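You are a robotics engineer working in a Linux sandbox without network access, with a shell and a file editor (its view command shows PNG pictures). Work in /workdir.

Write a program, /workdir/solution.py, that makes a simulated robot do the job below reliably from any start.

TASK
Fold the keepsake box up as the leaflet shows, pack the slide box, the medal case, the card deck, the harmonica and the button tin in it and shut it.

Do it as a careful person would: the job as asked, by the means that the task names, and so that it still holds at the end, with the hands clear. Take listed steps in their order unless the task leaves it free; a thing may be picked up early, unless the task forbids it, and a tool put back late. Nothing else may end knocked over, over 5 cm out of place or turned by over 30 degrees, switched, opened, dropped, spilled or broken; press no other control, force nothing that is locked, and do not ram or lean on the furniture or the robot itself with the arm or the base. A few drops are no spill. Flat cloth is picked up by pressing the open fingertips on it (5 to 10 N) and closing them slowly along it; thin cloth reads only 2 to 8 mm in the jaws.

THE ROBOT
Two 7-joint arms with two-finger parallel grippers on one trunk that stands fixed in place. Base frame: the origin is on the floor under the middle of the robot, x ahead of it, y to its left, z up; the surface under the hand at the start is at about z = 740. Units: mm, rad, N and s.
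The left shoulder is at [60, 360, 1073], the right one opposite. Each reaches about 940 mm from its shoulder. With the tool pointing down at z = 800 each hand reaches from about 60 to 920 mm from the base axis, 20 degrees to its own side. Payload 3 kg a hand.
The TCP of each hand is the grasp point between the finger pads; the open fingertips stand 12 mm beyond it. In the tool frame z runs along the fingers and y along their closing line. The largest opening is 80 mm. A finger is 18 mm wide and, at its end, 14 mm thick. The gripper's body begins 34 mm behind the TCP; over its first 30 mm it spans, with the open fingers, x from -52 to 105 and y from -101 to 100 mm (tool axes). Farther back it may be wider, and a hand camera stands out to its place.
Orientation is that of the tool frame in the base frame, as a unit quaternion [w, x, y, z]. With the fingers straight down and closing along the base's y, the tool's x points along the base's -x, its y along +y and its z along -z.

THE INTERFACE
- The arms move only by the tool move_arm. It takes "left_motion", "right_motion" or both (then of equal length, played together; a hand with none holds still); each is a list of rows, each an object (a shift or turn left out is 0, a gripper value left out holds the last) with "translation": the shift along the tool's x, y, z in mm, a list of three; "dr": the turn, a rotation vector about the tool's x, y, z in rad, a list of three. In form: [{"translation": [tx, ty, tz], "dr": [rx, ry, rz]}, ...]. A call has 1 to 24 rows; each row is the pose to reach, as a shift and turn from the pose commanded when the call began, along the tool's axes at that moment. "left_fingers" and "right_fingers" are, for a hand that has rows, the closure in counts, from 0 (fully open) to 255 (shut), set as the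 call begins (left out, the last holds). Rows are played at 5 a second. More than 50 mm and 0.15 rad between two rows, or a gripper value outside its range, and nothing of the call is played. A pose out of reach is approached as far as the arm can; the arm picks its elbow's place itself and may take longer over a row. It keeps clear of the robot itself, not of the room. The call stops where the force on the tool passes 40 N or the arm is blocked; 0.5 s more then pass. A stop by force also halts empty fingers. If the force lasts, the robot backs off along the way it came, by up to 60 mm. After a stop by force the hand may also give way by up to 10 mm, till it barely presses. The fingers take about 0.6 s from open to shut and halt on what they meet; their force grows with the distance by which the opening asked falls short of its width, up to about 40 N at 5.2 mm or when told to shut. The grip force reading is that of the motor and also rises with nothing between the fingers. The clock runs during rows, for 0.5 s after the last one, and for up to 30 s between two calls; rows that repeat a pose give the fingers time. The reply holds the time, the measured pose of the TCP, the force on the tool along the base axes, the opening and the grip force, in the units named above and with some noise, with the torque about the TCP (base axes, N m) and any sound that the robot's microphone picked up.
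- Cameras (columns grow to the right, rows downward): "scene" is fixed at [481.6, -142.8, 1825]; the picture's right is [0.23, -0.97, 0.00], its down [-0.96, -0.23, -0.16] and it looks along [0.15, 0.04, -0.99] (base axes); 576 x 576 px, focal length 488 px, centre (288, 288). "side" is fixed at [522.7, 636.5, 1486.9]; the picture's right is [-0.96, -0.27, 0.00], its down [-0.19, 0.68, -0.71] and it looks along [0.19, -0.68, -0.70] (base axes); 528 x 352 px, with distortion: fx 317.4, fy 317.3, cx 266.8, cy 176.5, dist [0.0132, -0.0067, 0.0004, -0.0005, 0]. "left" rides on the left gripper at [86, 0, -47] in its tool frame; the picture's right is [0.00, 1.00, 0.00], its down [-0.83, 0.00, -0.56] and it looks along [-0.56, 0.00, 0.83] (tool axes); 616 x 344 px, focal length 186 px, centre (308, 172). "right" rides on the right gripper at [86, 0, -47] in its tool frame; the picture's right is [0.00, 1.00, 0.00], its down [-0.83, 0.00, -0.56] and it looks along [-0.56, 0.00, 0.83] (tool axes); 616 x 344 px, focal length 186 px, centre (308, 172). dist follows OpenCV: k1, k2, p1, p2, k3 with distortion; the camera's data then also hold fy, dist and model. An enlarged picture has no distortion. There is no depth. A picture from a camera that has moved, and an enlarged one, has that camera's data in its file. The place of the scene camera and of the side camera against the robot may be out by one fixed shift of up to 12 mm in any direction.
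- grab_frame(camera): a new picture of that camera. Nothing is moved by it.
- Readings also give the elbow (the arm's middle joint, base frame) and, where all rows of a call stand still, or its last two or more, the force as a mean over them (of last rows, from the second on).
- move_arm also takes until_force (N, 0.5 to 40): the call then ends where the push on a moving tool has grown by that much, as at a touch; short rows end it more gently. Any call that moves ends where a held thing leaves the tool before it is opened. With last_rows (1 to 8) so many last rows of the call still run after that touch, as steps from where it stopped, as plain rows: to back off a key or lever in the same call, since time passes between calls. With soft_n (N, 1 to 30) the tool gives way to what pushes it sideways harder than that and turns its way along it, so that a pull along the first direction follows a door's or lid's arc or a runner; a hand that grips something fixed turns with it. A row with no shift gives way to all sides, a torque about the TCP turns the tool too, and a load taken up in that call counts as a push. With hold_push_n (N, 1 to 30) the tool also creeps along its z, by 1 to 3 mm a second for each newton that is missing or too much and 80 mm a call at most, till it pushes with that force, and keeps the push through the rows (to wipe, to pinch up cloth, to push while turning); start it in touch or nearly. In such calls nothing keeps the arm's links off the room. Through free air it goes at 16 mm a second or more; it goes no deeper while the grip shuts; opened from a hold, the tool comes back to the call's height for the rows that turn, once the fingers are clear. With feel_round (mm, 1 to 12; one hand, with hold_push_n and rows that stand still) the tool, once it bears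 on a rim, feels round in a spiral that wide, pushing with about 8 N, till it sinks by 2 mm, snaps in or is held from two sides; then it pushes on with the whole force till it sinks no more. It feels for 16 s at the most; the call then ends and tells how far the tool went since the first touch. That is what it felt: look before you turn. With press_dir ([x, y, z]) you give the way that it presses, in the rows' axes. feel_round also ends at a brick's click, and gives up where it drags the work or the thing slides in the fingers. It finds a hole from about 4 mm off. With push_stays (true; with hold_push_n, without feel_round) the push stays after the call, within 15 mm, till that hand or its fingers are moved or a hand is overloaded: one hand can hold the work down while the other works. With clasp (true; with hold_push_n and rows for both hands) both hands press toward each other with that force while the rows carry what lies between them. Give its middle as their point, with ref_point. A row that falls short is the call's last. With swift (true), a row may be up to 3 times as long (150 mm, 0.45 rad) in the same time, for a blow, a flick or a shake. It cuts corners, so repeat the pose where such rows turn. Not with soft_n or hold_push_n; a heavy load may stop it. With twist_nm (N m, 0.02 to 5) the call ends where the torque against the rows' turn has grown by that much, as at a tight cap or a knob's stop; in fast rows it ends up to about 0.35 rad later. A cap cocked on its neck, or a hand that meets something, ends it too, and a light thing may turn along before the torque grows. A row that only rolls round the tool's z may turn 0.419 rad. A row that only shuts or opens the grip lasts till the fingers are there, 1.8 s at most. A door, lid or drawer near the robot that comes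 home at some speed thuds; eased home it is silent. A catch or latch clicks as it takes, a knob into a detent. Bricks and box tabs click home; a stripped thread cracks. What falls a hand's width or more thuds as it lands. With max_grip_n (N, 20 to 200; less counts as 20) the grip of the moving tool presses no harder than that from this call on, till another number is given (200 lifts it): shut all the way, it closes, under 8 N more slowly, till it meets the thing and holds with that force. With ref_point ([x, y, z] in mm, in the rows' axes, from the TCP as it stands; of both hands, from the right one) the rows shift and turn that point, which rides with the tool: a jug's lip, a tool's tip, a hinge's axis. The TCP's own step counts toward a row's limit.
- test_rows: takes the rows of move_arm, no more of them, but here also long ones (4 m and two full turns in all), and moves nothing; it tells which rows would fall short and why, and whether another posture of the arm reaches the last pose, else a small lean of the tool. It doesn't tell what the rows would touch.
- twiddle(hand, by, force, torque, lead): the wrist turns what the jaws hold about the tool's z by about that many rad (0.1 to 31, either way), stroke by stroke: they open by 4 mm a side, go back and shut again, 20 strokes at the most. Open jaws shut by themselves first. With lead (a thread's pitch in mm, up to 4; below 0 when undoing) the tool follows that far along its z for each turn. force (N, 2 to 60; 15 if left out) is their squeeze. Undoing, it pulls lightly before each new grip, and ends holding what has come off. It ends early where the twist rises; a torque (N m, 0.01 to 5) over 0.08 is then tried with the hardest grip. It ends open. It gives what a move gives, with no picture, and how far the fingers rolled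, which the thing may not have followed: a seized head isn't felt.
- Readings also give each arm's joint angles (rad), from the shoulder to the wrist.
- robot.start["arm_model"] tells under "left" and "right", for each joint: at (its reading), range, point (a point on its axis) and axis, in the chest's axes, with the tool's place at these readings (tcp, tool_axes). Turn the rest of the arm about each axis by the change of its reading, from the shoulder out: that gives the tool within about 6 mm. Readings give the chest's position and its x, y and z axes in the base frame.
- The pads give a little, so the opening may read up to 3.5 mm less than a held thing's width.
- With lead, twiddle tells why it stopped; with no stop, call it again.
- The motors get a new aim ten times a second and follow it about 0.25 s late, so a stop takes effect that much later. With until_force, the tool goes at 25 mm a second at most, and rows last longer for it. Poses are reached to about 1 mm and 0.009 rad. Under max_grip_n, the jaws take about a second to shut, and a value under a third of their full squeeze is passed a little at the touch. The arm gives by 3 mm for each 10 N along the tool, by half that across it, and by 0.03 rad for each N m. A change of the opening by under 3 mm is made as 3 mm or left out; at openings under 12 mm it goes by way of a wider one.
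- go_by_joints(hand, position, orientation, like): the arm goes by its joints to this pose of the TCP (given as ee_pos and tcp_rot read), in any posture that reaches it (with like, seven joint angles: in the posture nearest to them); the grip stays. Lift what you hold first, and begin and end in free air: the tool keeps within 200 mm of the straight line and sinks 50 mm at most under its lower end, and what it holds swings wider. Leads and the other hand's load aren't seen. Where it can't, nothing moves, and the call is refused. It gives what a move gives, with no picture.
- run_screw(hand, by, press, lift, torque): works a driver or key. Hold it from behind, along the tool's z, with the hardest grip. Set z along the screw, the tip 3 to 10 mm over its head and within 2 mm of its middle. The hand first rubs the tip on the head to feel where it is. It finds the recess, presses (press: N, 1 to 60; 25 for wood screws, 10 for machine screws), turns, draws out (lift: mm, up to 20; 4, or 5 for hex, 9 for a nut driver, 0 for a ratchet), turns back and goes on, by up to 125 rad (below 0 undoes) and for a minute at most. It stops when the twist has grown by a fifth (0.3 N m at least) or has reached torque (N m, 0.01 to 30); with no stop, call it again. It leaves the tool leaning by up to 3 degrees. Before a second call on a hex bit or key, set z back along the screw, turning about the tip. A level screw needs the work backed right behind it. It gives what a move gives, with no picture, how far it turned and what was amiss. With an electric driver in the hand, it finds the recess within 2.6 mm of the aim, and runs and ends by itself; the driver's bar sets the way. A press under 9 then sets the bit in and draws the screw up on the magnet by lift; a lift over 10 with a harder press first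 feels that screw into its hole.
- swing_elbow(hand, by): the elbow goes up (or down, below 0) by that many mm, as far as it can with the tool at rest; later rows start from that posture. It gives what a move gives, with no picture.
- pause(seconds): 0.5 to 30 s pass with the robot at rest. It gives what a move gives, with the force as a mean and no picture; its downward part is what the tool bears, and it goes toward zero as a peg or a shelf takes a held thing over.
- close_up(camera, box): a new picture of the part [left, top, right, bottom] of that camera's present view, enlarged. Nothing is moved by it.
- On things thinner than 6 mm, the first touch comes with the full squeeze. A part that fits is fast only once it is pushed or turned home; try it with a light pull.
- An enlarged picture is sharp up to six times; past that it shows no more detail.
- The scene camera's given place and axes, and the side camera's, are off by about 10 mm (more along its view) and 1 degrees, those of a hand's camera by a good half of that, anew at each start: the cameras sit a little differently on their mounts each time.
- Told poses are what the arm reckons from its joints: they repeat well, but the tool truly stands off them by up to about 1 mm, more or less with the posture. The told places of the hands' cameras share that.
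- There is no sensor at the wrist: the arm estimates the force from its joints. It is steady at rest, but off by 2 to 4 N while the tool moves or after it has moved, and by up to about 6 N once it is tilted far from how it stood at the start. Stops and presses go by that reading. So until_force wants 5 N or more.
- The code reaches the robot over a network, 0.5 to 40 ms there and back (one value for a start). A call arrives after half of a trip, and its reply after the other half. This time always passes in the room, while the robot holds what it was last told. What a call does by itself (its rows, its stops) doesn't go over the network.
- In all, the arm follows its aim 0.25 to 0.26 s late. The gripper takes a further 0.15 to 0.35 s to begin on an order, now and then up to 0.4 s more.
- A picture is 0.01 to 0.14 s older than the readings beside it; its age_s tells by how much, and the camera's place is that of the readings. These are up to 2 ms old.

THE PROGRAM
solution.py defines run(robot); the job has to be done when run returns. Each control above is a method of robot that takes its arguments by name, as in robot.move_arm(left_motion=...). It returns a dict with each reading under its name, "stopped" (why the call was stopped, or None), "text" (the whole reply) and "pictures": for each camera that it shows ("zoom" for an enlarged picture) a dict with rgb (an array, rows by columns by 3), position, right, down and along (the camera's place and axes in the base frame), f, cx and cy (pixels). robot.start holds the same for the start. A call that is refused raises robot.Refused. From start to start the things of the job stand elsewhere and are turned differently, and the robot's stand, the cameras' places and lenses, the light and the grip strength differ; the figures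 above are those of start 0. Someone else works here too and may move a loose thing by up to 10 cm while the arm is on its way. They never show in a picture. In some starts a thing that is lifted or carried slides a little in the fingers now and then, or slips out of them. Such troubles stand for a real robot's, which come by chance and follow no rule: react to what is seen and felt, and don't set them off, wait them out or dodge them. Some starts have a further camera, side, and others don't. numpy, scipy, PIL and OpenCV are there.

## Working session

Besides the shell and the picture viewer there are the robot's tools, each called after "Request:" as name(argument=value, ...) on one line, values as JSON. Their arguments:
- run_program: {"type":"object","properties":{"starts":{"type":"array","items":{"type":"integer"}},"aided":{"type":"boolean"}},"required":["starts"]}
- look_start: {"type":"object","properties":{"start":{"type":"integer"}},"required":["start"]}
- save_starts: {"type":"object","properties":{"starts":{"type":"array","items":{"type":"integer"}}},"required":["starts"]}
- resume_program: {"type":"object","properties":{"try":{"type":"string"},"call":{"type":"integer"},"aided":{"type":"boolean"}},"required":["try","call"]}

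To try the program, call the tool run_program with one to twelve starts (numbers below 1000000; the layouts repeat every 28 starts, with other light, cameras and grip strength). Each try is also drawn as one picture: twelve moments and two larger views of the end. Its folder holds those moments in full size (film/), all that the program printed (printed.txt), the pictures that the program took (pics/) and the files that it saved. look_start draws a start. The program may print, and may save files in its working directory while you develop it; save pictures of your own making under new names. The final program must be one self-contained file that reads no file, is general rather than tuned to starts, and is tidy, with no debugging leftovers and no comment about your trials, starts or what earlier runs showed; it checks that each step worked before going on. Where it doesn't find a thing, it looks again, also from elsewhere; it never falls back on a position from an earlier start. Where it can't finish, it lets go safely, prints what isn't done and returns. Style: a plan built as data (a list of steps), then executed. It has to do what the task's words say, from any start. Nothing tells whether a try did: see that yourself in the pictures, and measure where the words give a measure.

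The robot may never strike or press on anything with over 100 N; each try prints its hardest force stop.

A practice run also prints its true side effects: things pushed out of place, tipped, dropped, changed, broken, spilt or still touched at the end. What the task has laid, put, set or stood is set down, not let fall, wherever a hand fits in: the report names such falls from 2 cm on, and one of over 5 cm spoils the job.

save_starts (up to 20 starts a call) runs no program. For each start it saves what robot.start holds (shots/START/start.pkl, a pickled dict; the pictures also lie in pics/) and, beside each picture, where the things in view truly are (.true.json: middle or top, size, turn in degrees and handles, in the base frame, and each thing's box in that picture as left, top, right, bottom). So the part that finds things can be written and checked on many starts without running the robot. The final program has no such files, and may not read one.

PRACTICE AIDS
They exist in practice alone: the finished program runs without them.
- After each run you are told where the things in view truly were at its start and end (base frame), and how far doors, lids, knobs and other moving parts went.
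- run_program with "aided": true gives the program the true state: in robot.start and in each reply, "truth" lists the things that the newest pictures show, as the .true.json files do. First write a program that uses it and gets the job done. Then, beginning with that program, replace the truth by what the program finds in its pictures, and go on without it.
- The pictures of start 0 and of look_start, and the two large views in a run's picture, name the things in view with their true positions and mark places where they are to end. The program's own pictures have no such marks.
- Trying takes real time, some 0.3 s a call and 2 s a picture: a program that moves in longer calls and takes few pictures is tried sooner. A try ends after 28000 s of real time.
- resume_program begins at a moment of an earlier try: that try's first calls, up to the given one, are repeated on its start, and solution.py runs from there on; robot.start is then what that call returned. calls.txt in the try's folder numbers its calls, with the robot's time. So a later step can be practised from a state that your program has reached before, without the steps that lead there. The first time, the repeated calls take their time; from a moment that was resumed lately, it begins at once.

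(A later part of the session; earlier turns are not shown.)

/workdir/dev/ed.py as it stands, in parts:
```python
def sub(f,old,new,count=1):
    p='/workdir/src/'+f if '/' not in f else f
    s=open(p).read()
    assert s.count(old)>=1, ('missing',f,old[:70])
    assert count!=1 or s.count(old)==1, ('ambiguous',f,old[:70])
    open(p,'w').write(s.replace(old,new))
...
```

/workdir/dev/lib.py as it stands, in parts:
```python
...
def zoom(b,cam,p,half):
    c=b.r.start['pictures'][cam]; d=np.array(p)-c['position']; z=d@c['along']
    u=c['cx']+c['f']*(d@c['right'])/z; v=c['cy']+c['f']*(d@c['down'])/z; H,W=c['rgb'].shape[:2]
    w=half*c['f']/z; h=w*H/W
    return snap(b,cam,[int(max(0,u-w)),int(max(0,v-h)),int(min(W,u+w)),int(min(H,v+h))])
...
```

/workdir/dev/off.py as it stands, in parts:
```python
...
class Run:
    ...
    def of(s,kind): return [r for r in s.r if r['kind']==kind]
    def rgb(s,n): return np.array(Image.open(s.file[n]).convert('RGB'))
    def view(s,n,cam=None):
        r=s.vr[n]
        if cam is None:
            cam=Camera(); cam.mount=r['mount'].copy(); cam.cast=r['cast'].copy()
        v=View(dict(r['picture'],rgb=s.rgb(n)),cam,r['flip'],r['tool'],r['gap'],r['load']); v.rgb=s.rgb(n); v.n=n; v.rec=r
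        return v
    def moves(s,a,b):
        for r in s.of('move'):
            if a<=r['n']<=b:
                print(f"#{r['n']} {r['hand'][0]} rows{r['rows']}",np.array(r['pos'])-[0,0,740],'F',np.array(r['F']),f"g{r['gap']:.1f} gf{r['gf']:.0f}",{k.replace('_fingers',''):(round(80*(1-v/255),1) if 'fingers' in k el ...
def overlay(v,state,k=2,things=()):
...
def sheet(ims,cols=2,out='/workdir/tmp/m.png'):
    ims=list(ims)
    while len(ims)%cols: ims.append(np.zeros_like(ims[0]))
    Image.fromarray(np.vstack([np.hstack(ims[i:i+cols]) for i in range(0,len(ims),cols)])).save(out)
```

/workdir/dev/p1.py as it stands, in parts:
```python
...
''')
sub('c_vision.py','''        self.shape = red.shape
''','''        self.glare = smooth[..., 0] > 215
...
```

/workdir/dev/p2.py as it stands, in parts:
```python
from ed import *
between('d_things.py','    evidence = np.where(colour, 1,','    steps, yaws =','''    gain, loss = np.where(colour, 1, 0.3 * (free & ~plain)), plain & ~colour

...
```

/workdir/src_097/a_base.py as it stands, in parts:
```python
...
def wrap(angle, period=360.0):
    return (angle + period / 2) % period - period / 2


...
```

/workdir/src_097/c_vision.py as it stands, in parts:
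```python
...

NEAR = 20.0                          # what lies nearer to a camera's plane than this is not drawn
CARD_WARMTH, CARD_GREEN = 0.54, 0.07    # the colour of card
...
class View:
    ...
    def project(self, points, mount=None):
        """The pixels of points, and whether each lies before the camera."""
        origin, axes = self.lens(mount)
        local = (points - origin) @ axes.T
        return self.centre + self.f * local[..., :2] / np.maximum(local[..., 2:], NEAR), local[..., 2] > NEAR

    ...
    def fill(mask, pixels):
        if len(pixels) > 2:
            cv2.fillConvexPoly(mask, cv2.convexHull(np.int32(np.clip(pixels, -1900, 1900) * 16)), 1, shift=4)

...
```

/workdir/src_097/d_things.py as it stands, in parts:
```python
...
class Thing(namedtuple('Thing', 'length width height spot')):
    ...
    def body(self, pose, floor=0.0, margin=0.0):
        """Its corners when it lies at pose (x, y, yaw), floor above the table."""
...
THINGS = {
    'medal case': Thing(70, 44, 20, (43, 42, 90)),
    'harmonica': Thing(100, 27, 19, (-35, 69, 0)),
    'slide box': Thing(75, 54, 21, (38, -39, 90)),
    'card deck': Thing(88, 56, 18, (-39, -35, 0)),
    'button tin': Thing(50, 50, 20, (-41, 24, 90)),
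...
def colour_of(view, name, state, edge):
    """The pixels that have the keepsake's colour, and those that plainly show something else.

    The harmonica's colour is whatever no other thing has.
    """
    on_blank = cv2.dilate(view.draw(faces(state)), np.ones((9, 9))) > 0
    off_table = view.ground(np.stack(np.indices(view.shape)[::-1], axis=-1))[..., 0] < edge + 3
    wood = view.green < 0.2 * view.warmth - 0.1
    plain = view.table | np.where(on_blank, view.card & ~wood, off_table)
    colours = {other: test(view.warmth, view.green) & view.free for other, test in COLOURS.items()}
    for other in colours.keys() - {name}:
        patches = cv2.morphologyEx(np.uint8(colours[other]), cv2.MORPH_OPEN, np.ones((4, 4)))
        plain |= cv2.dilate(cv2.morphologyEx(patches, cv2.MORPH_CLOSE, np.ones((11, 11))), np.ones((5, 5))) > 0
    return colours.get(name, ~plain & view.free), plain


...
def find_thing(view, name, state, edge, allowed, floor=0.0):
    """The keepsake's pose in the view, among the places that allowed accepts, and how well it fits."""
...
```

```bash
cd /workdir/dev; python3 -c "
from off import *
R=Run('097_start36'); R.moves(1078,1100)
" | cut -c1-170; awk '/^#107[0-9] /,/^#110[0-9] /' ../runs/097_start36/log.txt | cut -c1-200; awk '/^#101[0-9] /,/^#104[0-9] /' ../runs/097_start32/log.txt | cut -c1-200
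```

```text
#1079 r rows1 [607.3  -7.8 129.8] F [-1.7 -0.2  0.9] g56.3 gf0 {} T 649 -28 0 FW=89 WT=90 IW=89 NS=90 nfe=90 nbe=83 FS=90 fbe=86 
#1080 r rows0 [ 349.9 -409.5  230.4] F [-0.5  2.6  3.9] g56.3 gf0 {'joints': 1} T 649 -28 0 WT=90 FL=58 nfe=90 nbe=83 NW=97 
#1081 l rows6 [447.9 227.9 271.7] F [-1.1  1.5  0.1] g49.6 gf0 {'left': 49.9} T 649 -28 0 FL=58 NS=90 nfe=90 nbe=83 NW=97 fbe=86 FWg=97 
#1084 l rows0 [349.9 410.  230. ] F [ 0.8 -0.3 -0.8] g49.6 gf0 {'joints': 1} T 649 -28 0 WT=90 FL=58 nfe=90 nbe=83 NW=97 
#1085 r rows13 [608.7 -69.  126.6] F [-2.   0.6  1.5] g0.0 gf19 {'right': 0.0} T 649 -28 0 FW=89 WT=90 IW=89 NS=90 nfe=90 nbe=83 FS=90 ffe=90 fbe=86 
#1088 r rows4 [608.8 -67.6  37. ] F [0.7 1.8 2.3] g0.0 gf19 {} T 649 -28 0 FW=89 WT=90 IW=89 NS=90 nfe=90 nbe=83 FS=90 ffe=90 
#1089 r rows3 [608.4 -67.9  34.6] F [-0.5  3.4  2.3] g3.6 gf3 {} T 649 -28 0 FW=89 WT=90 IW=89 NS=90 nfe=90 nbe=83 FS=90 ffe=90 STOP
#1090 l rows4 [349.7 410.1 230. ] F [ 1.  -1.1 -1.9] g79.6 gf0 {'max_grip_n': 200, 'left': 80.0} T 649 -28 0 FW=89 WT=90 IW=89 NS=90 nfe=90 nbe=83 FS=90 ffe=90 
#1091 r rows3 [608.4 -68.3 129.5] F [-0.8  0.7  0.8] g0.0 gf0 {} T 649 -28 0 FW=89 WT=90 IW=89 NS=90 nfe=90 nbe=83 FS=90 ffe=90 fbe=86 
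#1092 r rows0 [ 350.2 -410.3  229.9] F [0.1 1.7 1.1] g0.0 gf0 {'joints': 1} T 649 -28 0 WT=90 FL=58 nfe=90 nbe=83 NW=97 
#1093 l rows6 [447.7 229.5 271.1] F [ 0.3 -0.2 -1.5] g49.6 gf0 {'left': 49.9} T 649 -28 0 FL=58 NS=90 nfe=90 nbe=83 NW=97 fbe=86 FWg=97 
#1096 l rows0 [349.7 409.9 230.4] F [ 2.7 -0.7 -0.2] g49.6 gf0 {'joints': 1} T 649 -28 0 WT=90 FL=58 nfe=90 nbe=83 NW=97 
#1097 r rows13 [606.9 -69.  126.1] F [-1.4  1.7  1.6] g0.0 gf0 {'right': 0.0} T 649 -28 0 FW=89 WT=90 IW=89 NS=90 nfe=90 nbe=83 FS=90 ffe=90 fbe=86 
#1100 r rows4 [610.1 -68.2  35.7] F [-0.8 -1.   2. ] g0.0 gf0 {} T 649 -28 0 FW=89 WT=90 IW=89 NS=90 nfe=90 nbe=83 FS=90 ffe=90 
#1070 1433s   measure ok [0.98] 0.1s at 649 -31 0.1 err -0.2 -3.2 0.1 | FW=91/89 WT=92/90 IW=90/89 FL=54/nan NS=92/90 nfe=85/90 nbe=87/83 NW=98/nan FS=92/90 ffe=85/nan fbe=85/86 FWg=99/nan
#1070 1433s  > is_centred right button tin
#1072 1434s  < is_centred T 649 -28 0 FW=89 WT=90 IW=89 NS=90 nfe=90 nbe=83 FS=90 fbe=86
#1073 1435s  > lower right button tin
#1074 1438s   STOP move_arm stopped in row 12 (right hand): the force on the tool changed by as much as was asked; the comm | T 649 -28 0 FW=89 WT=90 IW=89 NS=90 nfe=90 nbe=83 FS=90 fbe=86
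#1076 1442s  < lower True T 649 -28 0 FW=89 WT=90 IW=89 NS=90 nfe=90 nbe=83 FS=90 fbe=86
#1078 1443s   sight button tin ok [606.9  -3.8 -90. ] err [-0.1  0.2 32. ] [0.79]
#1078 1443s STEP 24 crease the back wall (real 1783)
#1083 1449s   measure ok [0.99, 0.6, 0.71] 0.3s at 649 -31 0.1 err -0.5 -2.7 0.1 | FW=92/nan WT=92/nan IW=90/nan FL=54/58 NS=91/90 nfe=84/90 nbe=87/83 NW=98/97 FS=93/nan ffe=85/nan fbe=85/86 FWg=98/97
#1083 1449s  > hold_down right -45.4 -39.7 21.0
#1087 1455s   measure ok [0.98] 0.0s at 649 -29 0.1 err -0.3 -1.4 0.1 | FW=89/89 WT=92/90 IW=90/89 FL=54/nan NS=91/90 nfe=85/90 nbe=87/83 NW=98/nan FS=92/90 ffe=85/90 fbe=85/86 FWg=98/nan
#1089 1458s   STOP move_arm stopped in row 3 (right hand): the force on the tool passed its limit at 40 N (the readings are | T 649 -28 0 FW=89 WT=90 IW=89 NS=90 nfe=90 nbe=83 FS=90 ffe=90
#1089 1458s  > let_go
#1092 1463s  < let_go T 649 -28 0 WT=90 FL=58 nfe=90 nbe=83 NW=97
#1095 1466s   measure ok [0.99, 0.6, 0.7] 0.3s at 648 -30 -0.1 err -0.6 -1.7 -0.1 | FW=91/nan WT=92/nan IW=90/nan FL=55/58 NS=90/90 nfe=85/90 nbe=87/83 NW=98/97 FS=93/nan ffe=85/nan fbe=85/86 FWg=99/9
#1095 1466s  > hold_down right -46.5 -39.5 21.0
#1099 1473s   measure ok [0.97] 0.0s at 649 -29 0.2 err 0.2 -1.4 0.2 | FW=89/89 WT=92/90 IW=90/89 FL=55/nan NS=91/90 nfe=85/90 nbe=87/83 NW=98/nan FS=92/90 ffe=86/90 fbe=85/86 FWg=98/nan
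#1106 1481s  < hold_down T 649 -28 0 FW=89 WT=90 IW=89 NS=90 nfe=90 nbe=83 FS=90 ffe=90
#1011 1368s   measure ok [0.83, 0.82, 0.83] 0.3s at 601 -29 0.2 err 0.6 -0.5 0.2 | FW=90/90 WT=91/91 IW=90/88 FL=54/nan NS=92/92 nfe=84/90 nbe=87/85 NW=96/nan FS=90/90 ffe=84/nan fbe=86/87 FWg=98/nan
#1011 1368s  > is_centred right harmonica
#1013 1370s  < is_centred T 600 -29 0 FW=90 WT=91 IW=88 NS=92 nfe=90 nbe=85 FS=90 fbe=87
#1014 1371s  > lower right harmonica
#1017 1377s  < lower True T 600 -29 0 FW=90 WT=91 IW=88 NS=92 nfe=90 nbe=83 FS=90 fbe=87
#1019 1378s   sight harmonica FAILED [565.4  39.4   0.2] err [0.4 0.4 0.2] [0.34]
#1019 1378s  > seek harmonica
#1022 1381s   sight harmonica FAILED [565.4  39.4   0.2] err [0.4 0.4 0.2] [0.0]
#1025 1385s   sight harmonica ok [565.   43.3  -0.8] err [-0.   4.3 -0.8] [0.54]
#1025 1385s  < seek T 600 -29 0 FW=90 WT=91 IW=88 FL=56 NS=92 nfe=90 NW=95 ffe=90
#1025 1385s STEP 21 pack the slide box (real 1803)
#1029 1392s   sight slide box ok [533.9 498.9 -84. ] err [0.9 1.9 0. ] [0.97]
#1029 1392s  > take left slide box
#1032 1398s  < take True T 600 -29 0 FW=90 WT=91 FL=56 nfe=90 nbe=83 NW=95 FWg=97
#1040 1408s   measure ok [0.99] 0.1s at 601 -29 0.4 err 0.6 -0.4 0.4 | FW=91/90 WT=91/91 IW=90/88 FL=54/nan NS=92/92 nfe=84/90 nbe=87/83 NW=96/nan FS=90/90 ffe=84/90 fbe=86/87 FWg=98/nan
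```

```bash
cd /workdir; python3 - <<'E'
import glob,re,collections
import numpy as np
D=collections.defaultdict(list)
for d in sorted(glob.glob('runs/097_start*')+glob.glob('runs/090_start*')):
    step=''
    for l in open(d+'/log.txt'):
        m=re.search(r'STEP \d+ (.*) \(',l)
        if m: step=m.group(1)
        m=re.search(r'#(\d+).*sight (.*?) (ok|FAILED) .*err \[(.*?)\] \[(.*?)\]',l)
        if m:
            fits=[float(x) for x in m.group(5).split(',')]
            err=[float(x) for x in m.group(4).split()]
            D[m.group(2)].append((max(fits),d[5:],int(m.group(1)),step,m.group(3),round(float(np.hypot(*err[:2])),1)))
for k,v in D.items():
    v.sort(); print(k,len(v))
    for x in v[:7]: print('   ',x)
    print('   worst err',[x for x in sorted(v,key=lambda x:-x[5])[:4]])
E
```

```text
medal case 82
    (0.66, '097_start0', 1080, 'pack the medal case', 'ok', 2.5)
    (0.68, '090_start8', 969, 'pack the medal case', 'ok', 3.5)
    (0.68, '097_start11', 1064, 'pack the medal case', 'ok', 1.3)
    (0.69, '090_start9', 52, 'find the keepsakes', 'ok', 5.1)
    (0.7, '090_start0', 1002, 'pack the medal case', 'ok', 0.6)
    (0.7, '097_start9', 52, 'find the keepsakes', 'ok', 4.0)
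    (0.71, '097_start1', 961, 'pack the medal case', 'ok', 1.2)
   worst err [(0.69, '090_start9', 52, 'find the keepsakes', 'ok', 5.1), (0.7, '097_start9', 52, 'find the keepsakes', 'ok', 4.0), (0.8, '097_start13', 1165, 'pack the medal case', 'ok', 4.0), (0.9, '090_start40', 52, 'find the keepsakes', 'ok', 4.0)]
harmonica 86
    (-0.15, '090_start4', 988, 'pack the harmonica', 'FAILED', 30.2)
    (-0.14, '090_start4', 1004, 'pack the harmonica', 'FAILED', 33.2)
    (-0.11, '090_start4', 1007, 'pack the harmonica', 'FAILED', 33.2)
    (-0.05, '090_start4', 991, 'pack the harmonica', 'FAILED', 30.2)
    (0.0, '090_start4', 1010, 'pack the harmonica', 'FAILED', 33.2)
    (0.0, '097_start32', 1022, 'pack the harmonica', 'FAILED', 0.6)
    (0.04, '090_start4', 1001, 'pack the harmonica', 'FAILED', 33.2)
   worst err [(-0.14, '090_start4', 1004, 'pack the harmonica', 'FAILED', 33.2), (-0.11, '090_start4', 1007, 'pack the harmonica', 'FAILED', 33.2), (0.0, '090_start4', 1010, 'pack the harmonica', 'FAILED', 33.2), (0.04, '090_start4', 1001, 'pack the harmonica', 'FAILED', 33.2)]
slide box 83
    (0.88, '097_start11', 52, 'find the keepsakes', 'ok', 0.9)
    (0.89, '090_start8', 52, 'find the keepsakes', 'ok', 4.4)
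    (0.89, '097_start36', 52, 'find the keepsakes', 'ok', 7.3)
    (0.91, '090_start1', 52, 'find the keepsakes', 'ok', 3.8)
    (0.91, '097_start1', 52, 'find the keepsakes', 'ok', 2.4)
    (0.93, '090_start40', 1062, 'pack the slide box', 'ok', 1.4)
    (0.93, '097_start1', 990, 'pack the slide box', 'ok', 1.3)
   worst err [(0.89, '097_start36', 52, 'find the keepsakes', 'ok', 7.3), (0.89, '090_start8', 52, 'find the keepsakes', 'ok', 4.4), (0.91, '090_start1', 52, 'find the keepsakes', 'ok', 3.8), (1.0, '097_start1', 1021, 'pack the slide box', 'ok', 3.0)]
card deck 76
    (0.87, '090_start3', 79, 'make room', 'ok', 1.8)
    (0.88, '097_start11', 1148, 'pack the card deck', 'ok', 1.0)
    (0.89, '090_start3', 82, 'make room', 'ok', 1.0)
    (0.9, '097_start11', 52, 'find the keepsakes', 'ok', 2.2)
    (0.9, '097_start11', 1117, 'pack the card deck', 'ok', 2.0)
    (0.9, '097_start3', 1181, 'pack the card deck', 'ok', 0.7)
    (0.92, '090_start3', 1151, 'pack the card deck', 'ok', 1.6)
   worst err [(1.01, '090_start0', 52, 'find the keepsakes', 'ok', 3.3), (1.01, '090_start6', 52, 'find the keepsakes', 'ok', 3.1), (1.03, '090_start3', 52, 'find the keepsakes', 'ok', 2.8), (1.0, '097_start0', 52, 'find the keepsakes', 'ok', 2.7)]
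button tin 73
    (0.59, '097_start0', 1166, 'pack the button tin', 'ok', 2.5)
    (0.6, '090_start0', 1083, 'pack the button tin', 'ok', 1.4)
    (0.72, '090_start40', 1135, 'pack the button tin', 'ok', 1.3)
    (0.72, '090_start8', 1066, 'pack the button tin', 'ok', 2.6)
    (0.74, '097_start40', 1083, 'pack the button tin', 'ok', 2.0)
    (0.75, '090_start6', 1109, 'pack the button tin', 'ok', 1.1)
    (0.75, '097_start1', 1077, 'pack the button tin', 'ok', 1.2)
   worst err [(0.93, '097_start3', 52, 'find the keepsakes', 'ok', 5.3), (0.96, '090_start9', 52, 'find the keepsakes', 'ok', 4.0), (0.97, '097_start10', 52, 'find the keepsakes', 'ok', 3.4), (0.83, '090_start3', 1183, 'pack the button tin', 'ok', 3.1)]
```

```bash
cd /workdir/dev; cat off.py; cat resight.py; cat inhand.py
```

```text
"""offline helpers: from off import *"""
import sys,glob,pickle,json,os
import numpy as np,cv2
from PIL import Image
np.set_printoptions(precision=1,suppress=True,linewidth=200)
exec(''.join(open(f).read() for f in sorted(glob.glob('/workdir/src/[a-z]_*.py'))))
class Run:
    def __init__(s,name):
        s.d=glob.glob(f'/workdir/runs/{name}')[0] if glob.glob(f'/workdir/runs/{name}') else glob.glob(f'/workdir/runs/{name}*')[0]
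        s.r=[]
        with open(s.d+'/rec.pkl','rb') as f:
            while True:
                try: s.r.append(pickle.load(f))
                except EOFError: break
        s.vr={r['n']:r for r in s.r if r['kind']=='view'}
        files=sorted((f for f in glob.glob(s.d+'/pics/*.json') if f.endswith(('left.json','right.json'))),key=lambda f:int(os.path.basename(f).split('_')[0]))
        files=[(f,json.load(open(f))) for f in files]
        s.file={}
        for n,r in s.vr.items():
            for i,(f,j) in enumerate(files):
                if np.abs(np.array(j['position'])-r['picture']['position']).max()<0.12 and np.abs(np.array(j['along'])-r['picture']['along']).max()<2e-3:
                    s.file[n]=f[:-5]+'.png'; files=files[i+1:]; break
    def of(s,kind): return [r for r in s.r if r['kind']==kind]
    def rgb(s,n): return np.array(Image.open(s.file[n]).convert('RGB'))
    def view(s,n,cam=None):
        r=s.vr[n]
        if cam is None:
            cam=Camera(); cam.mount=r['mount'].copy(); cam.cast=r['cast'].copy()
        v=View(dict(r['picture'],rgb=s.rgb(n)),cam,r['flip'],r['tool'],r['gap'],r['load']); v.rgb=s.rgb(n); v.n=n; v.rec=r
        return v
    def moves(s,a,b):
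        for r in s.of('move'):
            if a<=r['n']<=b:
                print(f"#{r['n']} {r['hand'][0]} rows{r['rows']}",np.array(r['pos'])-[0,0,740],'F',np.array(r['F']),f"g{r['gap']:.1f} gf{r['gf']:.0f}",{k.replace('_fingers',''):(round(80*(1-v/255),1) if 'fingers' in k else v) for k,v in r['opts'].items() if k!='press_dir'},r['truth'],'STOP' if r['stopped'] else '')
def overlay(v,state,k=2,things=()):
    im=cv2.resize(v.rgb,None,fx=k,fy=k,interpolation=cv2.INTER_CUBIC)
    if state is not None:
        px,seen=v.project(faces(state)[1])
        for part in RIM_PARTS:
            if seen[part].all(): cv2.polylines(im,[np.int32(((px[part]+.5)*k-.5)*16)],True,(0,0,255),1,cv2.LINE_AA,4)
        e=v.outline(state,5)
        if e:
            m=e.misfit(unfold(state)); p,_=v.project(place(unfold(state),e.points,e.panels))
            for q,nn,mm,f in zip(p,e.normals,m,e.found):
                cv2.circle(im,tuple(np.int32((q+nn*mm+.5)*k)),2,(0,255,0) if f and abs(mm)<1.2 else (255,0,0) if f else (255,0,255),-1)
    for name,pose,floor in things:
        cv2.polylines(im,[np.int32(cv2.convexHull(np.float32(v.project(THINGS[name].body(pose,floor))[0]))*k+k/2)],True,(255,0,255),1)
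    cv2.putText(im,str(v.n),(5,20),0,.7,(255,255,0),2)
    return im
def sheet(ims,cols=2,out='/workdir/tmp/m.png'):
    ims=list(ims)
    while len(ims)%cols: ims.append(np.zeros_like(ims[0]))
    Image.fromarray(np.vstack([np.hstack(ims[i:i+cols]) for i in range(0,len(ims),cols)])).save(out)
import sys
from off import *
for run in sys.argv[1:]:
  r=Run(run); edge=[s for s in r.of('step')][-1]['job']['edge']
  out=[]
  for s in r.of('sight'):
    best=(None,0,0)
    for n in s['views']:
        v=r.view(n)
        al=(lambda p:edge<p[0]<1050 and abs(p[1])<720) if len(s['views'])>1 or np.isnan(s['true'][0]) else (lambda p:np.linalg.norm(p-s['true'][:2])<130)
        pose,fit=find_thing(v,s['name'],s['state'],edge,al,s['floor'])
        if fit>best[1]: best=pose,fit
    e=np.r_[best[0][:2]-s['true'][:2],0 if THINGS[s['name']].is_round else wrap(best[0][2]-s['true'][2],180)] if best[0] is not None else np.full(3,99.)
    if s['floor'] or best[1]<0.75 or abs(e).max()>3: print(run,s['n'],s['name'],s['floor'],f'{best[1]:.2f}',e)
from off import *
from multiprocessing import Pool
def one(d):
    R=Run(os.path.basename(d)); out=[]
    edge=[r['job']['edge'] for r in R.of('step') if r['job']['edge']][0]
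    ms=R.of('measure')
    for n,r in R.vr.items():
        if not len(r['load']) or n not in R.file: continue
        tool=r['tool']
        name=min(THINGS,key=lambda k:np.nan_to_num(np.linalg.norm(r['things'][k][:2]-tool[0][:2]),nan=999)+3*abs(THINGS[k].width-1-r['gap']))
        if abs(THINGS[name].width-1-r['gap'])>5: continue
        st=[m for m in ms if m['n']>=n][0]['state']
        r['load']=(); v=R.view(n)
        floor=tool[0][2]-TABLE-TIP-9
        pose,fit=find_thing(v,name,st,edge,lambda p:np.linalg.norm(p-tool[0][:2])<90,floor)
        t=(r['things'][name][:2]-tool[0][:2])@tool[1][:2,:2]
        e=(pose[:2]-tool[0][:2])@tool[1][:2,:2] if pose is not None else np.full(2,np.nan)
        out.append(f"{os.path.basename(d)} {n} {name:10} true {t} yaw {wrap(r['things'][name][2]-heading(tool[1][:,0]),180):.0f} est {e} fit {fit:.2f}"+('  <<<' if not abs(e[0]-t[0])<5 or fit<0.4 else ''))
    return out
with Pool(4) as p:
    for o in p.map(one,sorted(sum((glob.glob(f'/workdir/runs/{a}_start*') for a in sys.argv[1:]),[]))): print('\n'.join(o))
```

```bash
cd /workdir; grep -h "sight harmonica" runs/097_start*/log.txt | sed -E 's/.*(ok|FAILED).*\[([^]]*)\]$/\1 \2/' | tr '\n' ';'; cd dev; python3 - <<'E'
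from off import *
R=Run('097_start32')
ims=[]
for s in R.of('sight'):
    if s['name']=='harmonica' and 1015<s['n']<1030:
        v=R.view(s['views'][0]); 
        edge=[x for x in R.of('step')][-1]['job']['edge']
        col,plain=colour_of(v,'harmonica',s['state'],edge)
        a=overlay(v,None,1,[('harmonica',s['true'],3.0)])
        b=np.zeros_like(a); b[col]=(255,255,255); b[plain]=(0,80,0)
        ims+=[a,b]
sheet(ims)
E
```

```text
ok 0.0, 0.86;ok 0.98;ok 0.86;ok 0.7, 0.91;ok 0.9;ok 0.84;ok 0.35, 0.97;ok 0.94;ok 0.81;ok 0.0, 0.97;ok 0.98;ok 0.86;ok 0.77, 0.34;ok 0.87;ok 0.76;ok 0.79;ok 0.96;ok 0.85;ok 0.86, 1.01;ok 0.96;ok 0.97;ok 0.96;ok 0.85;ok -0.52, 1.05;ok 0.97;FAILED 0.34;FAILED 0.0;ok 0.54;ok 0.81, 0.35;ok 0.84;ok 0.93;ok 0.85;ok 0.0, 0.91;ok 0.94;ok 0.86;ok 0.82, 0.87;ok 0.95;ok 0.83;ok 1.01, 0.54;ok 0.92;ok 0.97;ok 0.92;ok 0.85;ok 0.0, 0.99;ok 0.91;ok 0.84;
```

View /workdir/tmp/m.png

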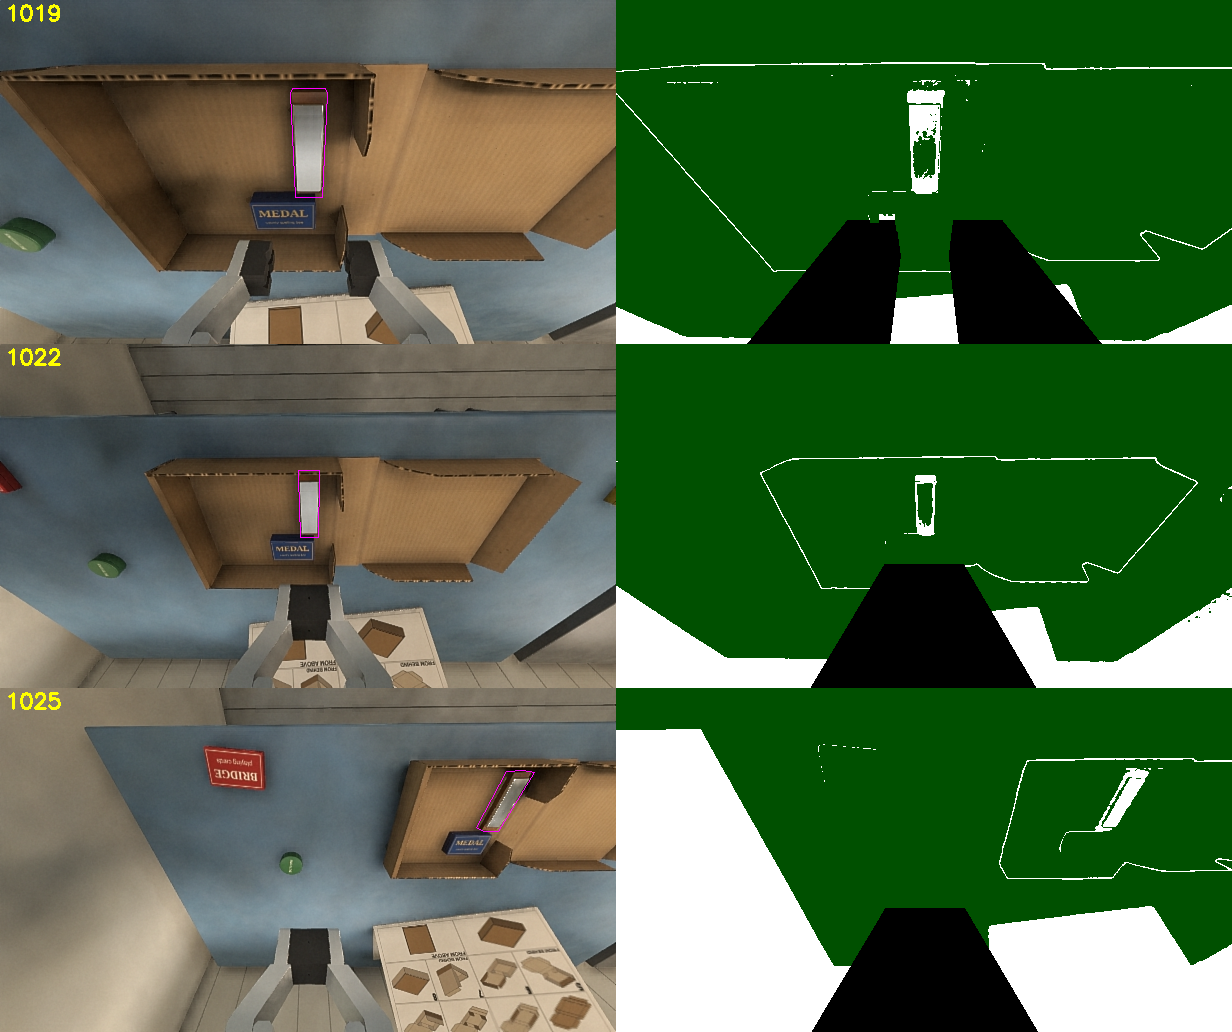

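```bash
cd /workdir/dev; cat > harm.py <<'E'
from off import *
from multiprocessing import Pool
def one(d):
    R=Run(os.path.basename(d)); out=[]
    for s in R.of('sight'):
        if s['name']!='harmonica' or np.isnan(s['true'][0]): continue
        for n in s['views']:
            if n not in R.file: continue
            v=R.view(n); t=THINGS['harmonica']
            def m(margin,top):
                c,seen=v.project(t.body(s['true'],s['floor'],margin)); k=np.zeros(v.shape,np.uint8)
                if seen.all(): v.fill(k,c[4*top:])
                return (k>0)&v.free
            top=m(-4,1); ring=m(25,0)&~m(10,0)
            if top.sum()<40: continue
            g=v.rgb[...,1]
            out.append(f"{os.path.basename(d):12} {n:5} fl{s['floor']:.0f} top w {np.percentile(v.warmth[top],[10,50,90]).round(2).tolist()} g {np.median(v.green[top]):.2f} I {np.median(g[top]):.0f} astable {v.table[top].mean():.2f} | ring w {np.median(v.warmth[ring]):.2f} I {np.median(g[ring]):.0f} cast {v.camera.cast[0]:.2f}")
    return out
with Pool(4) as p:
    L=sum(p.map(one,sorted(sum((glob.glob(f'/workdir/runs/{a}_start*') for a in sys.argv[1:]),[]))),[])
L.sort(key=lambda l:-float(l.split('astable ')[1][:4]))
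print(len(L)); print('\n'.join(L[:25])); print('...'); print('\n'.join(L[25::8]))
E
python3 harm.py 088 090 097
```

```text
151
097_start32   1022 fl0 top w [-0.05, -0.05, 0.15] g 0.01 I 173 astable 0.68 | ring w 0.54 I 65 cast 0.09
097_start32   1019 fl3 top w [-0.05, -0.04, 0.17] g 0.02 I 158 astable 0.39 | ring w 0.54 I 75 cast 0.09
088_start7      50 fl0 top w [-0.07, 0.12, 0.15] g 0.05 I 114 astable 0.16 | ring w -0.25 I 93 cast -0.01
097_start13     50 fl0 top w [-0.09, 0.15, 0.17] g 0.05 I 107 astable 0.15 | ring w -0.28 I 96 cast -0.15
088_start5      50 fl0 top w [-0.05, 0.09, 0.13] g 0.04 I 106 astable 0.13 | ring w -0.25 I 134 cast 0.03
090_start7      50 fl0 top w [-0.05, 0.13, 0.15] g 0.05 I 114 astable 0.13 | ring w -0.26 I 93 cast -0.01
088_start13     50 fl0 top w [-0.05, 0.15, 0.18] g 0.05 I 108 astable 0.11 | ring w -0.28 I 97 cast -0.15
090_start4     988 fl3 top w [-0.12, 0.34, 0.97] g 0.03 I 80 astable 0.10 | ring w -0.17 I 95 cast -0.01
097_start10     50 fl0 top w [-0.04, 0.11, 0.16] g 0.02 I 120 astable 0.10 | ring w -0.29 I 91 cast 0.10
088_start0    1169 fl0 top w [-0.0, 0.4, 0.81] g 0.04 I 101 astable 0.08 | ring w -0.20 I 120 cast -0.06
090_start2      50 fl0 top w [-0.01, 0.12, 0.16] g 0.04 I 105 astable 0.08 | ring w -0.23 I 115 cast 0.03
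090_start4     994 fl0 top w [0.22, 0.56, 0.92] g 0.06 I 69 astable 0.08 | ring w 0.34 I 108 cast -0.01
097_start1      52 fl0 top w [-0.02, 0.11, 0.21] g 0.04 I 133 astable 0.08 | ring w -0.29 I 105 cast -0.01
088_start0    1178 fl0 top w [0.02, 0.39, 0.83] g 0.04 I 111 astable 0.07 | ring w -0.20 I 131 cast -0.06
090_start3      50 fl0 top w [0.03, 0.12, 0.13] g 0.04 I 133 astable 0.07 | ring w -0.30 I 92 cast 0.02
090_start4     998 fl3 top w [0.29, 0.61, 0.92] g 0.07 I 55 astable 0.07 | ring w 0.35 I 79 cast -0.04
088_start0    1157 fl0 top w [-0.0, 0.12, 0.28] g 0.01 I 213 astable 0.06 | ring w -0.17 I 156 cast -0.06
088_start0    1187 fl0 top w [0.02, 0.37, 0.8] g 0.04 I 110 astable 0.06 | ring w -0.19 I 127 cast -0.06
090_start1      50 fl0 top w [-0.01, 0.17, 0.19] g 0.04 I 132 astable 0.06 | ring w -0.27 I 107 cast -0.02
090_start1      52 fl0 top w [0.0, 0.12, 0.23] g 0.04 I 132 astable 0.06 | ring w -0.29 I 106 cast -0.01
088_start12     52 fl0 top w [0.02, 0.14, 0.17] g 0.05 I 124 astable 0.05 | ring w -0.36 I 109 cast 0.03
088_start36     50 fl0 top w [-0.0, 0.12, 0.17] g 0.04 I 134 astable 0.05 | ring w -0.25 I 122 cast -0.07
090_start4    1007 fl0 top w [0.26, 0.51, 0.85] g 0.05 I 73 astable 0.05 | ring w 0.52 I 88 cast -0.04
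090_start4    1013 fl0 top w [0.31, 0.54, 0.87] g 0.06 I 68 astable 0.05 | ring w 0.45 I 97 cast -0.04
097_start3      50 fl0 top w [0.05, 0.13, 0.15] g 0.04 I 133 astable 0.05 | ring w -0.29 I 93 cast 0.00
...
088_start0    1160 fl0 top w [0.03, 0.33, 0.8] g 0.04 I 112 astable 0.04 | ring w -0.20 I 124 cast -0.06
090_start9      52 fl0 top w [0.09, 0.17, 0.2] g 0.04 I 104 astable 0.03 | ring w -0.30 I 86 cast -0.13
090_start7      52 fl0 top w [0.04, 0.15, 0.18] g 0.05 I 109 astable 0.02 | ring w -0.25 I 82 cast -0.12
088_start28   1011 fl0 top w [0.05, 0.08, 0.18] g 0.03 I 161 astable 0.01 | ring w -0.25 I 80 cast -0.02
090_start2    1067 fl0 top w [0.07, 0.1, 0.17] g 0.03 I 115 astable 0.01 | ring w -0.24 I 81 cast 0.05
097_start13   1170 fl0 top w [0.08, 0.12, 0.17] g 0.04 I 119 astable 0.01 | ring w -0.27 I 96 cast -0.09
097_start36    977 fl0 top w [0.0, 0.02, 0.11] g 0.01 I 189 astable 0.01 | ring w -0.23 I 87 cast -0.07
088_start10    986 fl3 top w [0.02, 0.05, 0.28] g 0.02 I 98 astable 0.00 | ring w 0.53 I 80 cast 0.06
088_start28   1031 fl3 top w [0.01, 0.03, 0.23] g 0.02 I 189 astable 0.00 | ring w 0.53 I 81 cast -0.02
088_start7    1192 fl0 top w [0.17, 0.2, 0.23] g 0.03 I 170 astable 0.00 | ring w -0.24 I 93 cast -0.12
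090_start2    1055 fl0 top w [0.1, 0.14, 0.17] g 0.04 I 122 astable 0.00 | ring w -0.27 I 95 cast 0.05
090_start4    1001 fl0 top w [0.24, 0.54, 0.79] g 0.03 I 70 astable 0.00 | ring w 0.53 I 80 cast -0.04
090_start7    1023 fl3 top w [0.14, 0.18, 0.31] g 0.02 I 150 astable 0.00 | ring w 0.51 I 73 cast -0.12
097_start11     52 fl0 top w [0.14, 0.18, 0.2] g 0.05 I 112 astable 0.00 | ring w -0.30 I 86 cast 0.03
097_start3      66 fl0 top w [0.05, 0.06, 0.12] g 0.03 I 180 astable 0.00 | ring w -0.29 I 88 cast 0.03
097_start36    996 fl3 top w [-0.0, 0.01, 0.17] g 0.01 I 183 astable 0.00 | ring w 0.53 I 72 cast -0.07
```

```bash
cd /workdir/dev; cat > resight2.py <<'E'
from off import *
from multiprocessing import Pool
def one(d):
    r=Run(os.path.basename(d)); edge=[s for s in r.of('step')][-1]['job']['edge']; out={}
    for s in r.of('sight'):
        if np.isnan(s['true'][0]) or not all(n in r.file for n in s['views']): continue
        if s['name'] not in NAMES: continue
        best=(None,0)
        for n in s['views']:
            v=r.view(n)
            al=(lambda p:edge<p[0]<1050 and abs(p[1])<720)
            pose,fit=find_thing(v,s['name'],s['state'],edge,al,s['floor'])
            if fit>best[1]: best=pose,fit
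        e=np.r_[best[0][:2]-s['true'][:2],0 if THINGS[s['name']].is_round else wrap(best[0][2]-s['true'][2],180)] if best[0] is not None else np.full(3,99.)
        out[(os.path.basename(d),s['n'],s['name'])]=(round(best[1],2),round(float(np.hypot(*e[:2])),1),round(float(e[2]),1))
    return out
NAMES=sys.argv[2].split(',')
with Pool(4) as p: L=p.map(one,sorted(sum((glob.glob(f'/workdir/runs/{a}_start*') for a in sys.argv[3:]),[])))
pickle.dump({k:v for o in L for k,v in o.items()},open(sys.argv[1],'wb'))
E
python3 resight2.py ../tmp/s0.pkl harmonica 088 090 097
python3 - <<'E'
from ed import *
sub('c_vision.py',"NEAR = 20.0","NEAR = 20.0")
sub('d_things.py',"""    plain = view.table | np.where(on_blank, view.card & ~wood, off_table)
""","""    blue, weight = (cv2.blur(np.float32(view.table * part), (81, 81)) for part in (view.warmth, 1))
    table = view.table & (view.warmth < 0.45 * (blue - 0.03) / (weight + 0.1))      # steel is less blue than the table
    plain = table | np.where(on_blank, view.card & ~wood, off_table)
""")
E
python3 resight2.py ../tmp/s1.pkl harmonica 088 090 097
python3 - <<'E'
import pickle,numpy as np
a,b=(pickle.load(open(f'../tmp/s{i}.pkl','rb')) for i in (0,1))
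print(len(a), np.mean([v[0] for v in a.values()]), np.mean([v[0] for v in b.values()]))
for k in a:
    if abs(a[k][0]-b[k][0])>0.06 or abs(a[k][1]-b[k][1])>1.5 or b[k][0]<0.7: print(k,a[k],b[k])
E
```

```text
134 0.8332089552238806 0.8708955223880598
('088_start0', 52, 'harmonica') (0.86, 2.7, 0.0) (0.96, 1.9, 0.0)
('088_start0', 1141, 'harmonica') (0.98, 4.5, 0.0) (1.0, 2.9, 0.0)
('088_start0', 1157, 'harmonica') (0.6, 1.7, 1.0) (0.71, 2.1, -0.5)
('088_start0', 1178, 'harmonica') (0.87, 4.4, 0.8) (0.9, 0.8, 0.0)
('088_start10', 52, 'harmonica') (0.98, 4.9, 0.8) (1.02, 6.8, 0.0)
('088_start10', 969, 'harmonica') (0.97, 2.1, 0.0) (0.97, 3.7, 0.0)
('088_start12', 52, 'harmonica') (1.01, 4.8, -4.0) (1.05, 1.0, -1.0)
('088_start12', 56, 'harmonica') (0.97, 0.8, -0.2) (1.0, 2.4, -1.0)
('088_start13', 52, 'harmonica') (0.79, 7.6, 0.2) (0.88, 4.8, 1.0)
('088_start28', 52, 'harmonica') (0.84, 1.3, -3.0) (0.97, 1.4, 0.0)
('088_start28', 1002, 'harmonica') (0.95, 2.8, 0.0) (0.96, 4.8, 0.0)
('088_start36', 52, 'harmonica') (0.83, 2.2, -2.0) (0.96, 2.7, -2.0)
('088_start36', 1023, 'harmonica') (0.95, 2.3, 0.2) (0.96, 4.7, 0.2)
('088_start5', 52, 'harmonica') (0.76, 5.8, 1.0) (0.86, 0.9, 1.0)
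('088_start5', 1076, 'harmonica') (0.87, 1.9, -0.5) (0.77, 1.5, -0.5)
('088_start7', 52, 'harmonica') (0.88, 3.8, 1.5) (1.0, 6.9, 2.2)
('088_start7', 1173, 'harmonica') (0.98, 3.8, 2.0) (1.04, 1.0, 0.5)
('088_start9', 52, 'harmonica') (0.97, 7.6, 0.5) (1.02, 5.3, 2.0)
('090_start0', 52, 'harmonica') (0.85, 2.2, -3.0) (0.94, 1.9, 0.0)
('090_start1', 52, 'harmonica') (0.92, 5.7, -0.5) (1.01, 4.0, -0.5)
('090_start2', 52, 'harmonica') (0.39, 3.1, -6.0) (0.45, 3.3, -6.0)
('090_start2', 58, 'harmonica') (0.85, 1.5, 0.8) (1.01, 3.3, 0.0)
('090_start2', 1067, 'harmonica') (0.95, 2.7, 0.8) (1.0, 0.8, 0.8)
('090_start3', 52, 'harmonica') (1.0, 5.5, -1.0) (1.08, 3.8, -1.0)
('090_start4', 988, 'harmonica') (0, 140.0, 99.0) (0, 140.0, 99.0)
('090_start4', 991, 'harmonica') (0, 140.0, 99.0) (0, 140.0, 99.0)
('090_start4', 994, 'harmonica') (0.43, 33.2, -48.5) (0.42, 34.3, -47.0)
('090_start4', 998, 'harmonica') (0.23, 81.7, -46.2) (0.23, 78.7, -41.0)
('090_start4', 1001, 'harmonica') (0.04, 27.3, 13.0) (0.01, 27.3, 13.0)
('090_start4', 1004, 'harmonica') (0, 140.0, 99.0) (0, 140.0, 99.0)
('090_start4', 1007, 'harmonica') (0, 140.0, 99.0) (0, 140.0, 99.0)
('090_start4', 1010, 'harmonica') (0, 140.0, 99.0) (0, 140.0, 99.0)
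('090_start4', 1013, 'harmonica') (0.24, 21.8, -29.0) (0.25, 21.8, -29.0)
('090_start6', 52, 'harmonica') (0.88, 2.8, 1.2) (0.97, 4.7, 0.5)
('090_start7', 52, 'harmonica') (0.91, 9.4, 1.5) (1.0, 8.9, 1.5)
('090_start7', 1006, 'harmonica') (0.96, 1.4, 0.0) (0.96, 3.0, 0.8)
('090_start8', 52, 'harmonica') (0.89, 2.7, 1.0) (1.04, 2.8, 1.0)
('090_start9', 52, 'harmonica') (0.94, 9.6, 0.5) (0.99, 7.2, 2.0)
('097_start0', 52, 'harmonica') (0.86, 2.0, -0.8) (0.94, 3.3, -1.5)
('097_start0', 1085, 'harmonica') (0.98, 2.4, 0.0) (0.98, 4.0, 0.8)
('097_start1', 52, 'harmonica') (0.91, 5.5, -2.0) (1.03, 4.6, -0.5)
('097_start1', 966, 'harmonica') (0.9, 1.9, -0.5) (0.97, 1.9, -0.5)
('097_start10', 52, 'harmonica') (0.97, 7.2, 0.0) (1.03, 5.6, 0.0)
('097_start13', 52, 'harmonica') (0.77, 7.5, 1.0) (0.91, 5.9, 1.0)
('097_start13', 1185, 'harmonica') (0.79, 2.6, 0.0) (0.87, 2.9, 0.0)
('097_start3', 52, 'harmonica') (1.01, 4.9, -1.0) (1.08, 2.6, -1.0)
('097_start32', 52, 'harmonica') (1.05, 3.6, -0.5) (1.05, 5.6, -2.0)
('097_start32', 1019, 'harmonica') (0.4, 404.1, 30.8) (0.84, 2.4, 2.2)
('097_start32', 1022, 'harmonica') (0, 140.0, 99.0) (0.8, 1.4, 0.0)
('097_start32', 1025, 'harmonica') (0.54, 4.3, -0.8) (0.49, 4.3, -0.8)
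('097_start33', 52, 'harmonica') (0.81, 4.9, 1.0) (0.91, 3.1, -2.0)
('097_start33', 1098, 'harmonica') (0.93, 1.1, -0.5) (0.97, 2.9, 0.2)
('097_start34', 53, 'harmonica') (0.91, 2.1, 2.0) (1.0, 4.3, 2.0)
('097_start36', 52, 'harmonica') (0.87, 0.9, -2.0) (0.99, 2.3, -2.0)
('097_start9', 52, 'harmonica') (0.99, 6.5, 1.2) (1.02, 4.7, 2.0)
```

```bash
cd /workdir; ls tmp | head -80; grep -l leaflet -r tmp 2>/dev/null | head; ls runs | head -8; ls runs/001*/pics | head
```

```text
__pycache__
a.py
ba.py
col.py
e91.py
elb.py
full.py
geo.py
ih.txt
k1.py
k2.py
lay.py
m.png
m1.png
m2.png
mont.py
p1.py
r2.py
reachmap.py
rect.py
s0.pkl
s1.pkl
v.png
v0.py
v1.py
v2.py
tmp/full.py
tmp/__pycache__/full.cpython-313.pyc
002_start0
004_start0
005_start0
006_start0
007_start0
008_start0
009_start0
010_start5ls: cannot access 'runs/001*/pics': No such file or directory
```

View /workdir/runs/097_start9/film.png

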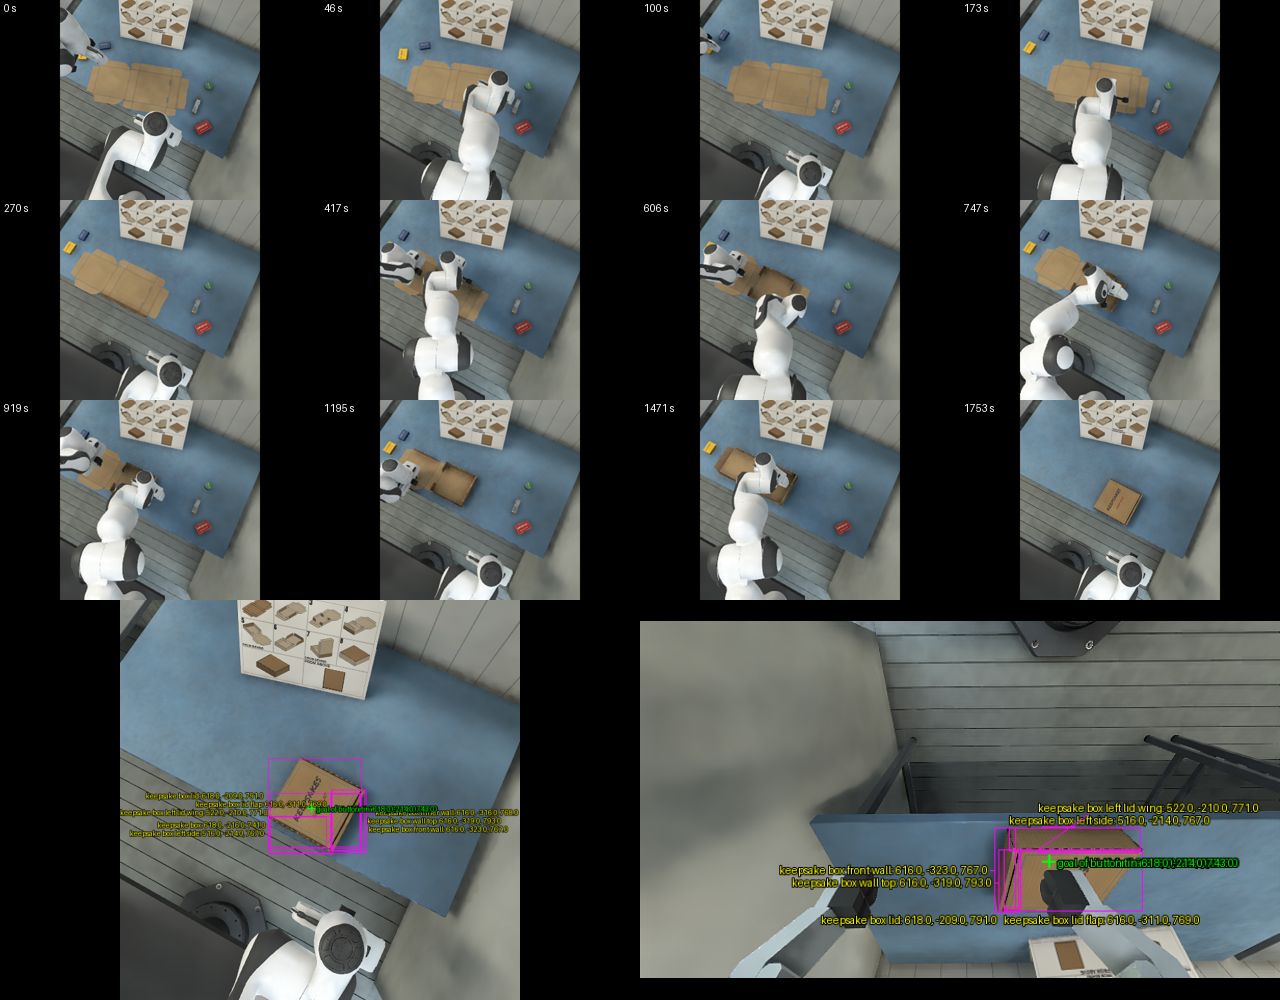

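```bash
cd /workdir; ls runs/002_start0/pics runs/004_start0/pics runs/005_start0/pics | head -50
```

```text
runs/002_start0/pics:
000_left.json
000_left.png
000_right.json
000_right.png
000_scene.json
000_scene.png
000_side.json
000_side.png
001_zoom.json
001_zoom.png
002_zoom.json
002_zoom.png
003_zoom.json
003_zoom.png
004_zoom.json
004_zoom.png
005_zoom.json
005_zoom.png
006_zoom.json
006_zoom.png
007_zoom.json
007_zoom.png
008_zoom.json
008_zoom.png

runs/004_start0/pics:
000_left.json
000_left.png
000_right.json
000_right.png
000_scene.json
000_scene.png
000_side.json
000_side.png
004_zoom.json
004_zoom.png
006_zoom.json
006_zoom.png
009_zoom.json
009_zoom.png
010_scene.json
010_scene.png

runs/005_start0/pics:
000_left.json
000_left.png
000_right.json
000_right.png
000_scene.json
```

```bash
cd /workdir; python3 - <<'E'
from PIL import Image
import glob
fs=['runs/004_start0/pics/004_zoom.png','runs/004_start0/pics/006_zoom.png','runs/004_start0/pics/009_zoom.png']
ims=[Image.open(f).convert('RGB') for f in fs]
print([i.size for i in ims])
W=sum(i.size[0] for i in ims); H=max(i.size[1] for i in ims)
o=Image.new('RGB',(W,H)); x=0
for i in ims: o.paste(i,(x,0)); x+=i.size[0]
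o.thumbnail((1600,900)); o.save('tmp/m.png')
E
```

```text
[(616, 344), (616, 344), (616, 344)]
```

View /workdir/tmp/m.png

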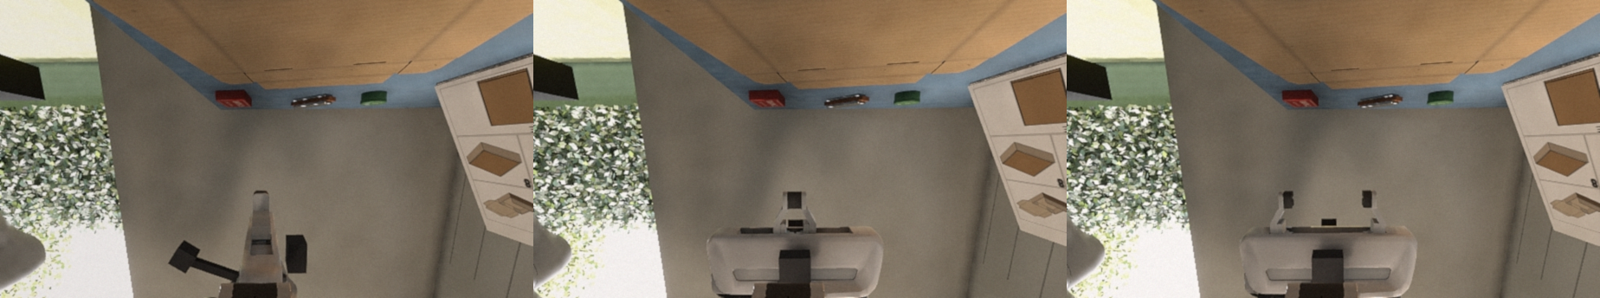

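```bash
cd /workdir; python3 - <<'E'
from PIL import Image
import glob
fs=sorted(glob.glob('runs/002_start0/pics/*zoom.png'))
ims=[Image.open(f).convert('RGB') for f in fs]
print([i.size for i in ims])
o=Image.new('RGB',(1600,800))
for k,i in enumerate(ims):
    i.thumbnail((400,400)); o.paste(i,(k%4*400,k//4*400))
o.save('tmp/m.png')
E
```

```text
[(576, 576), (576, 576), (576, 576), (576, 576), (576, 576), (576, 576), (576, 576), (576, 576)]
```

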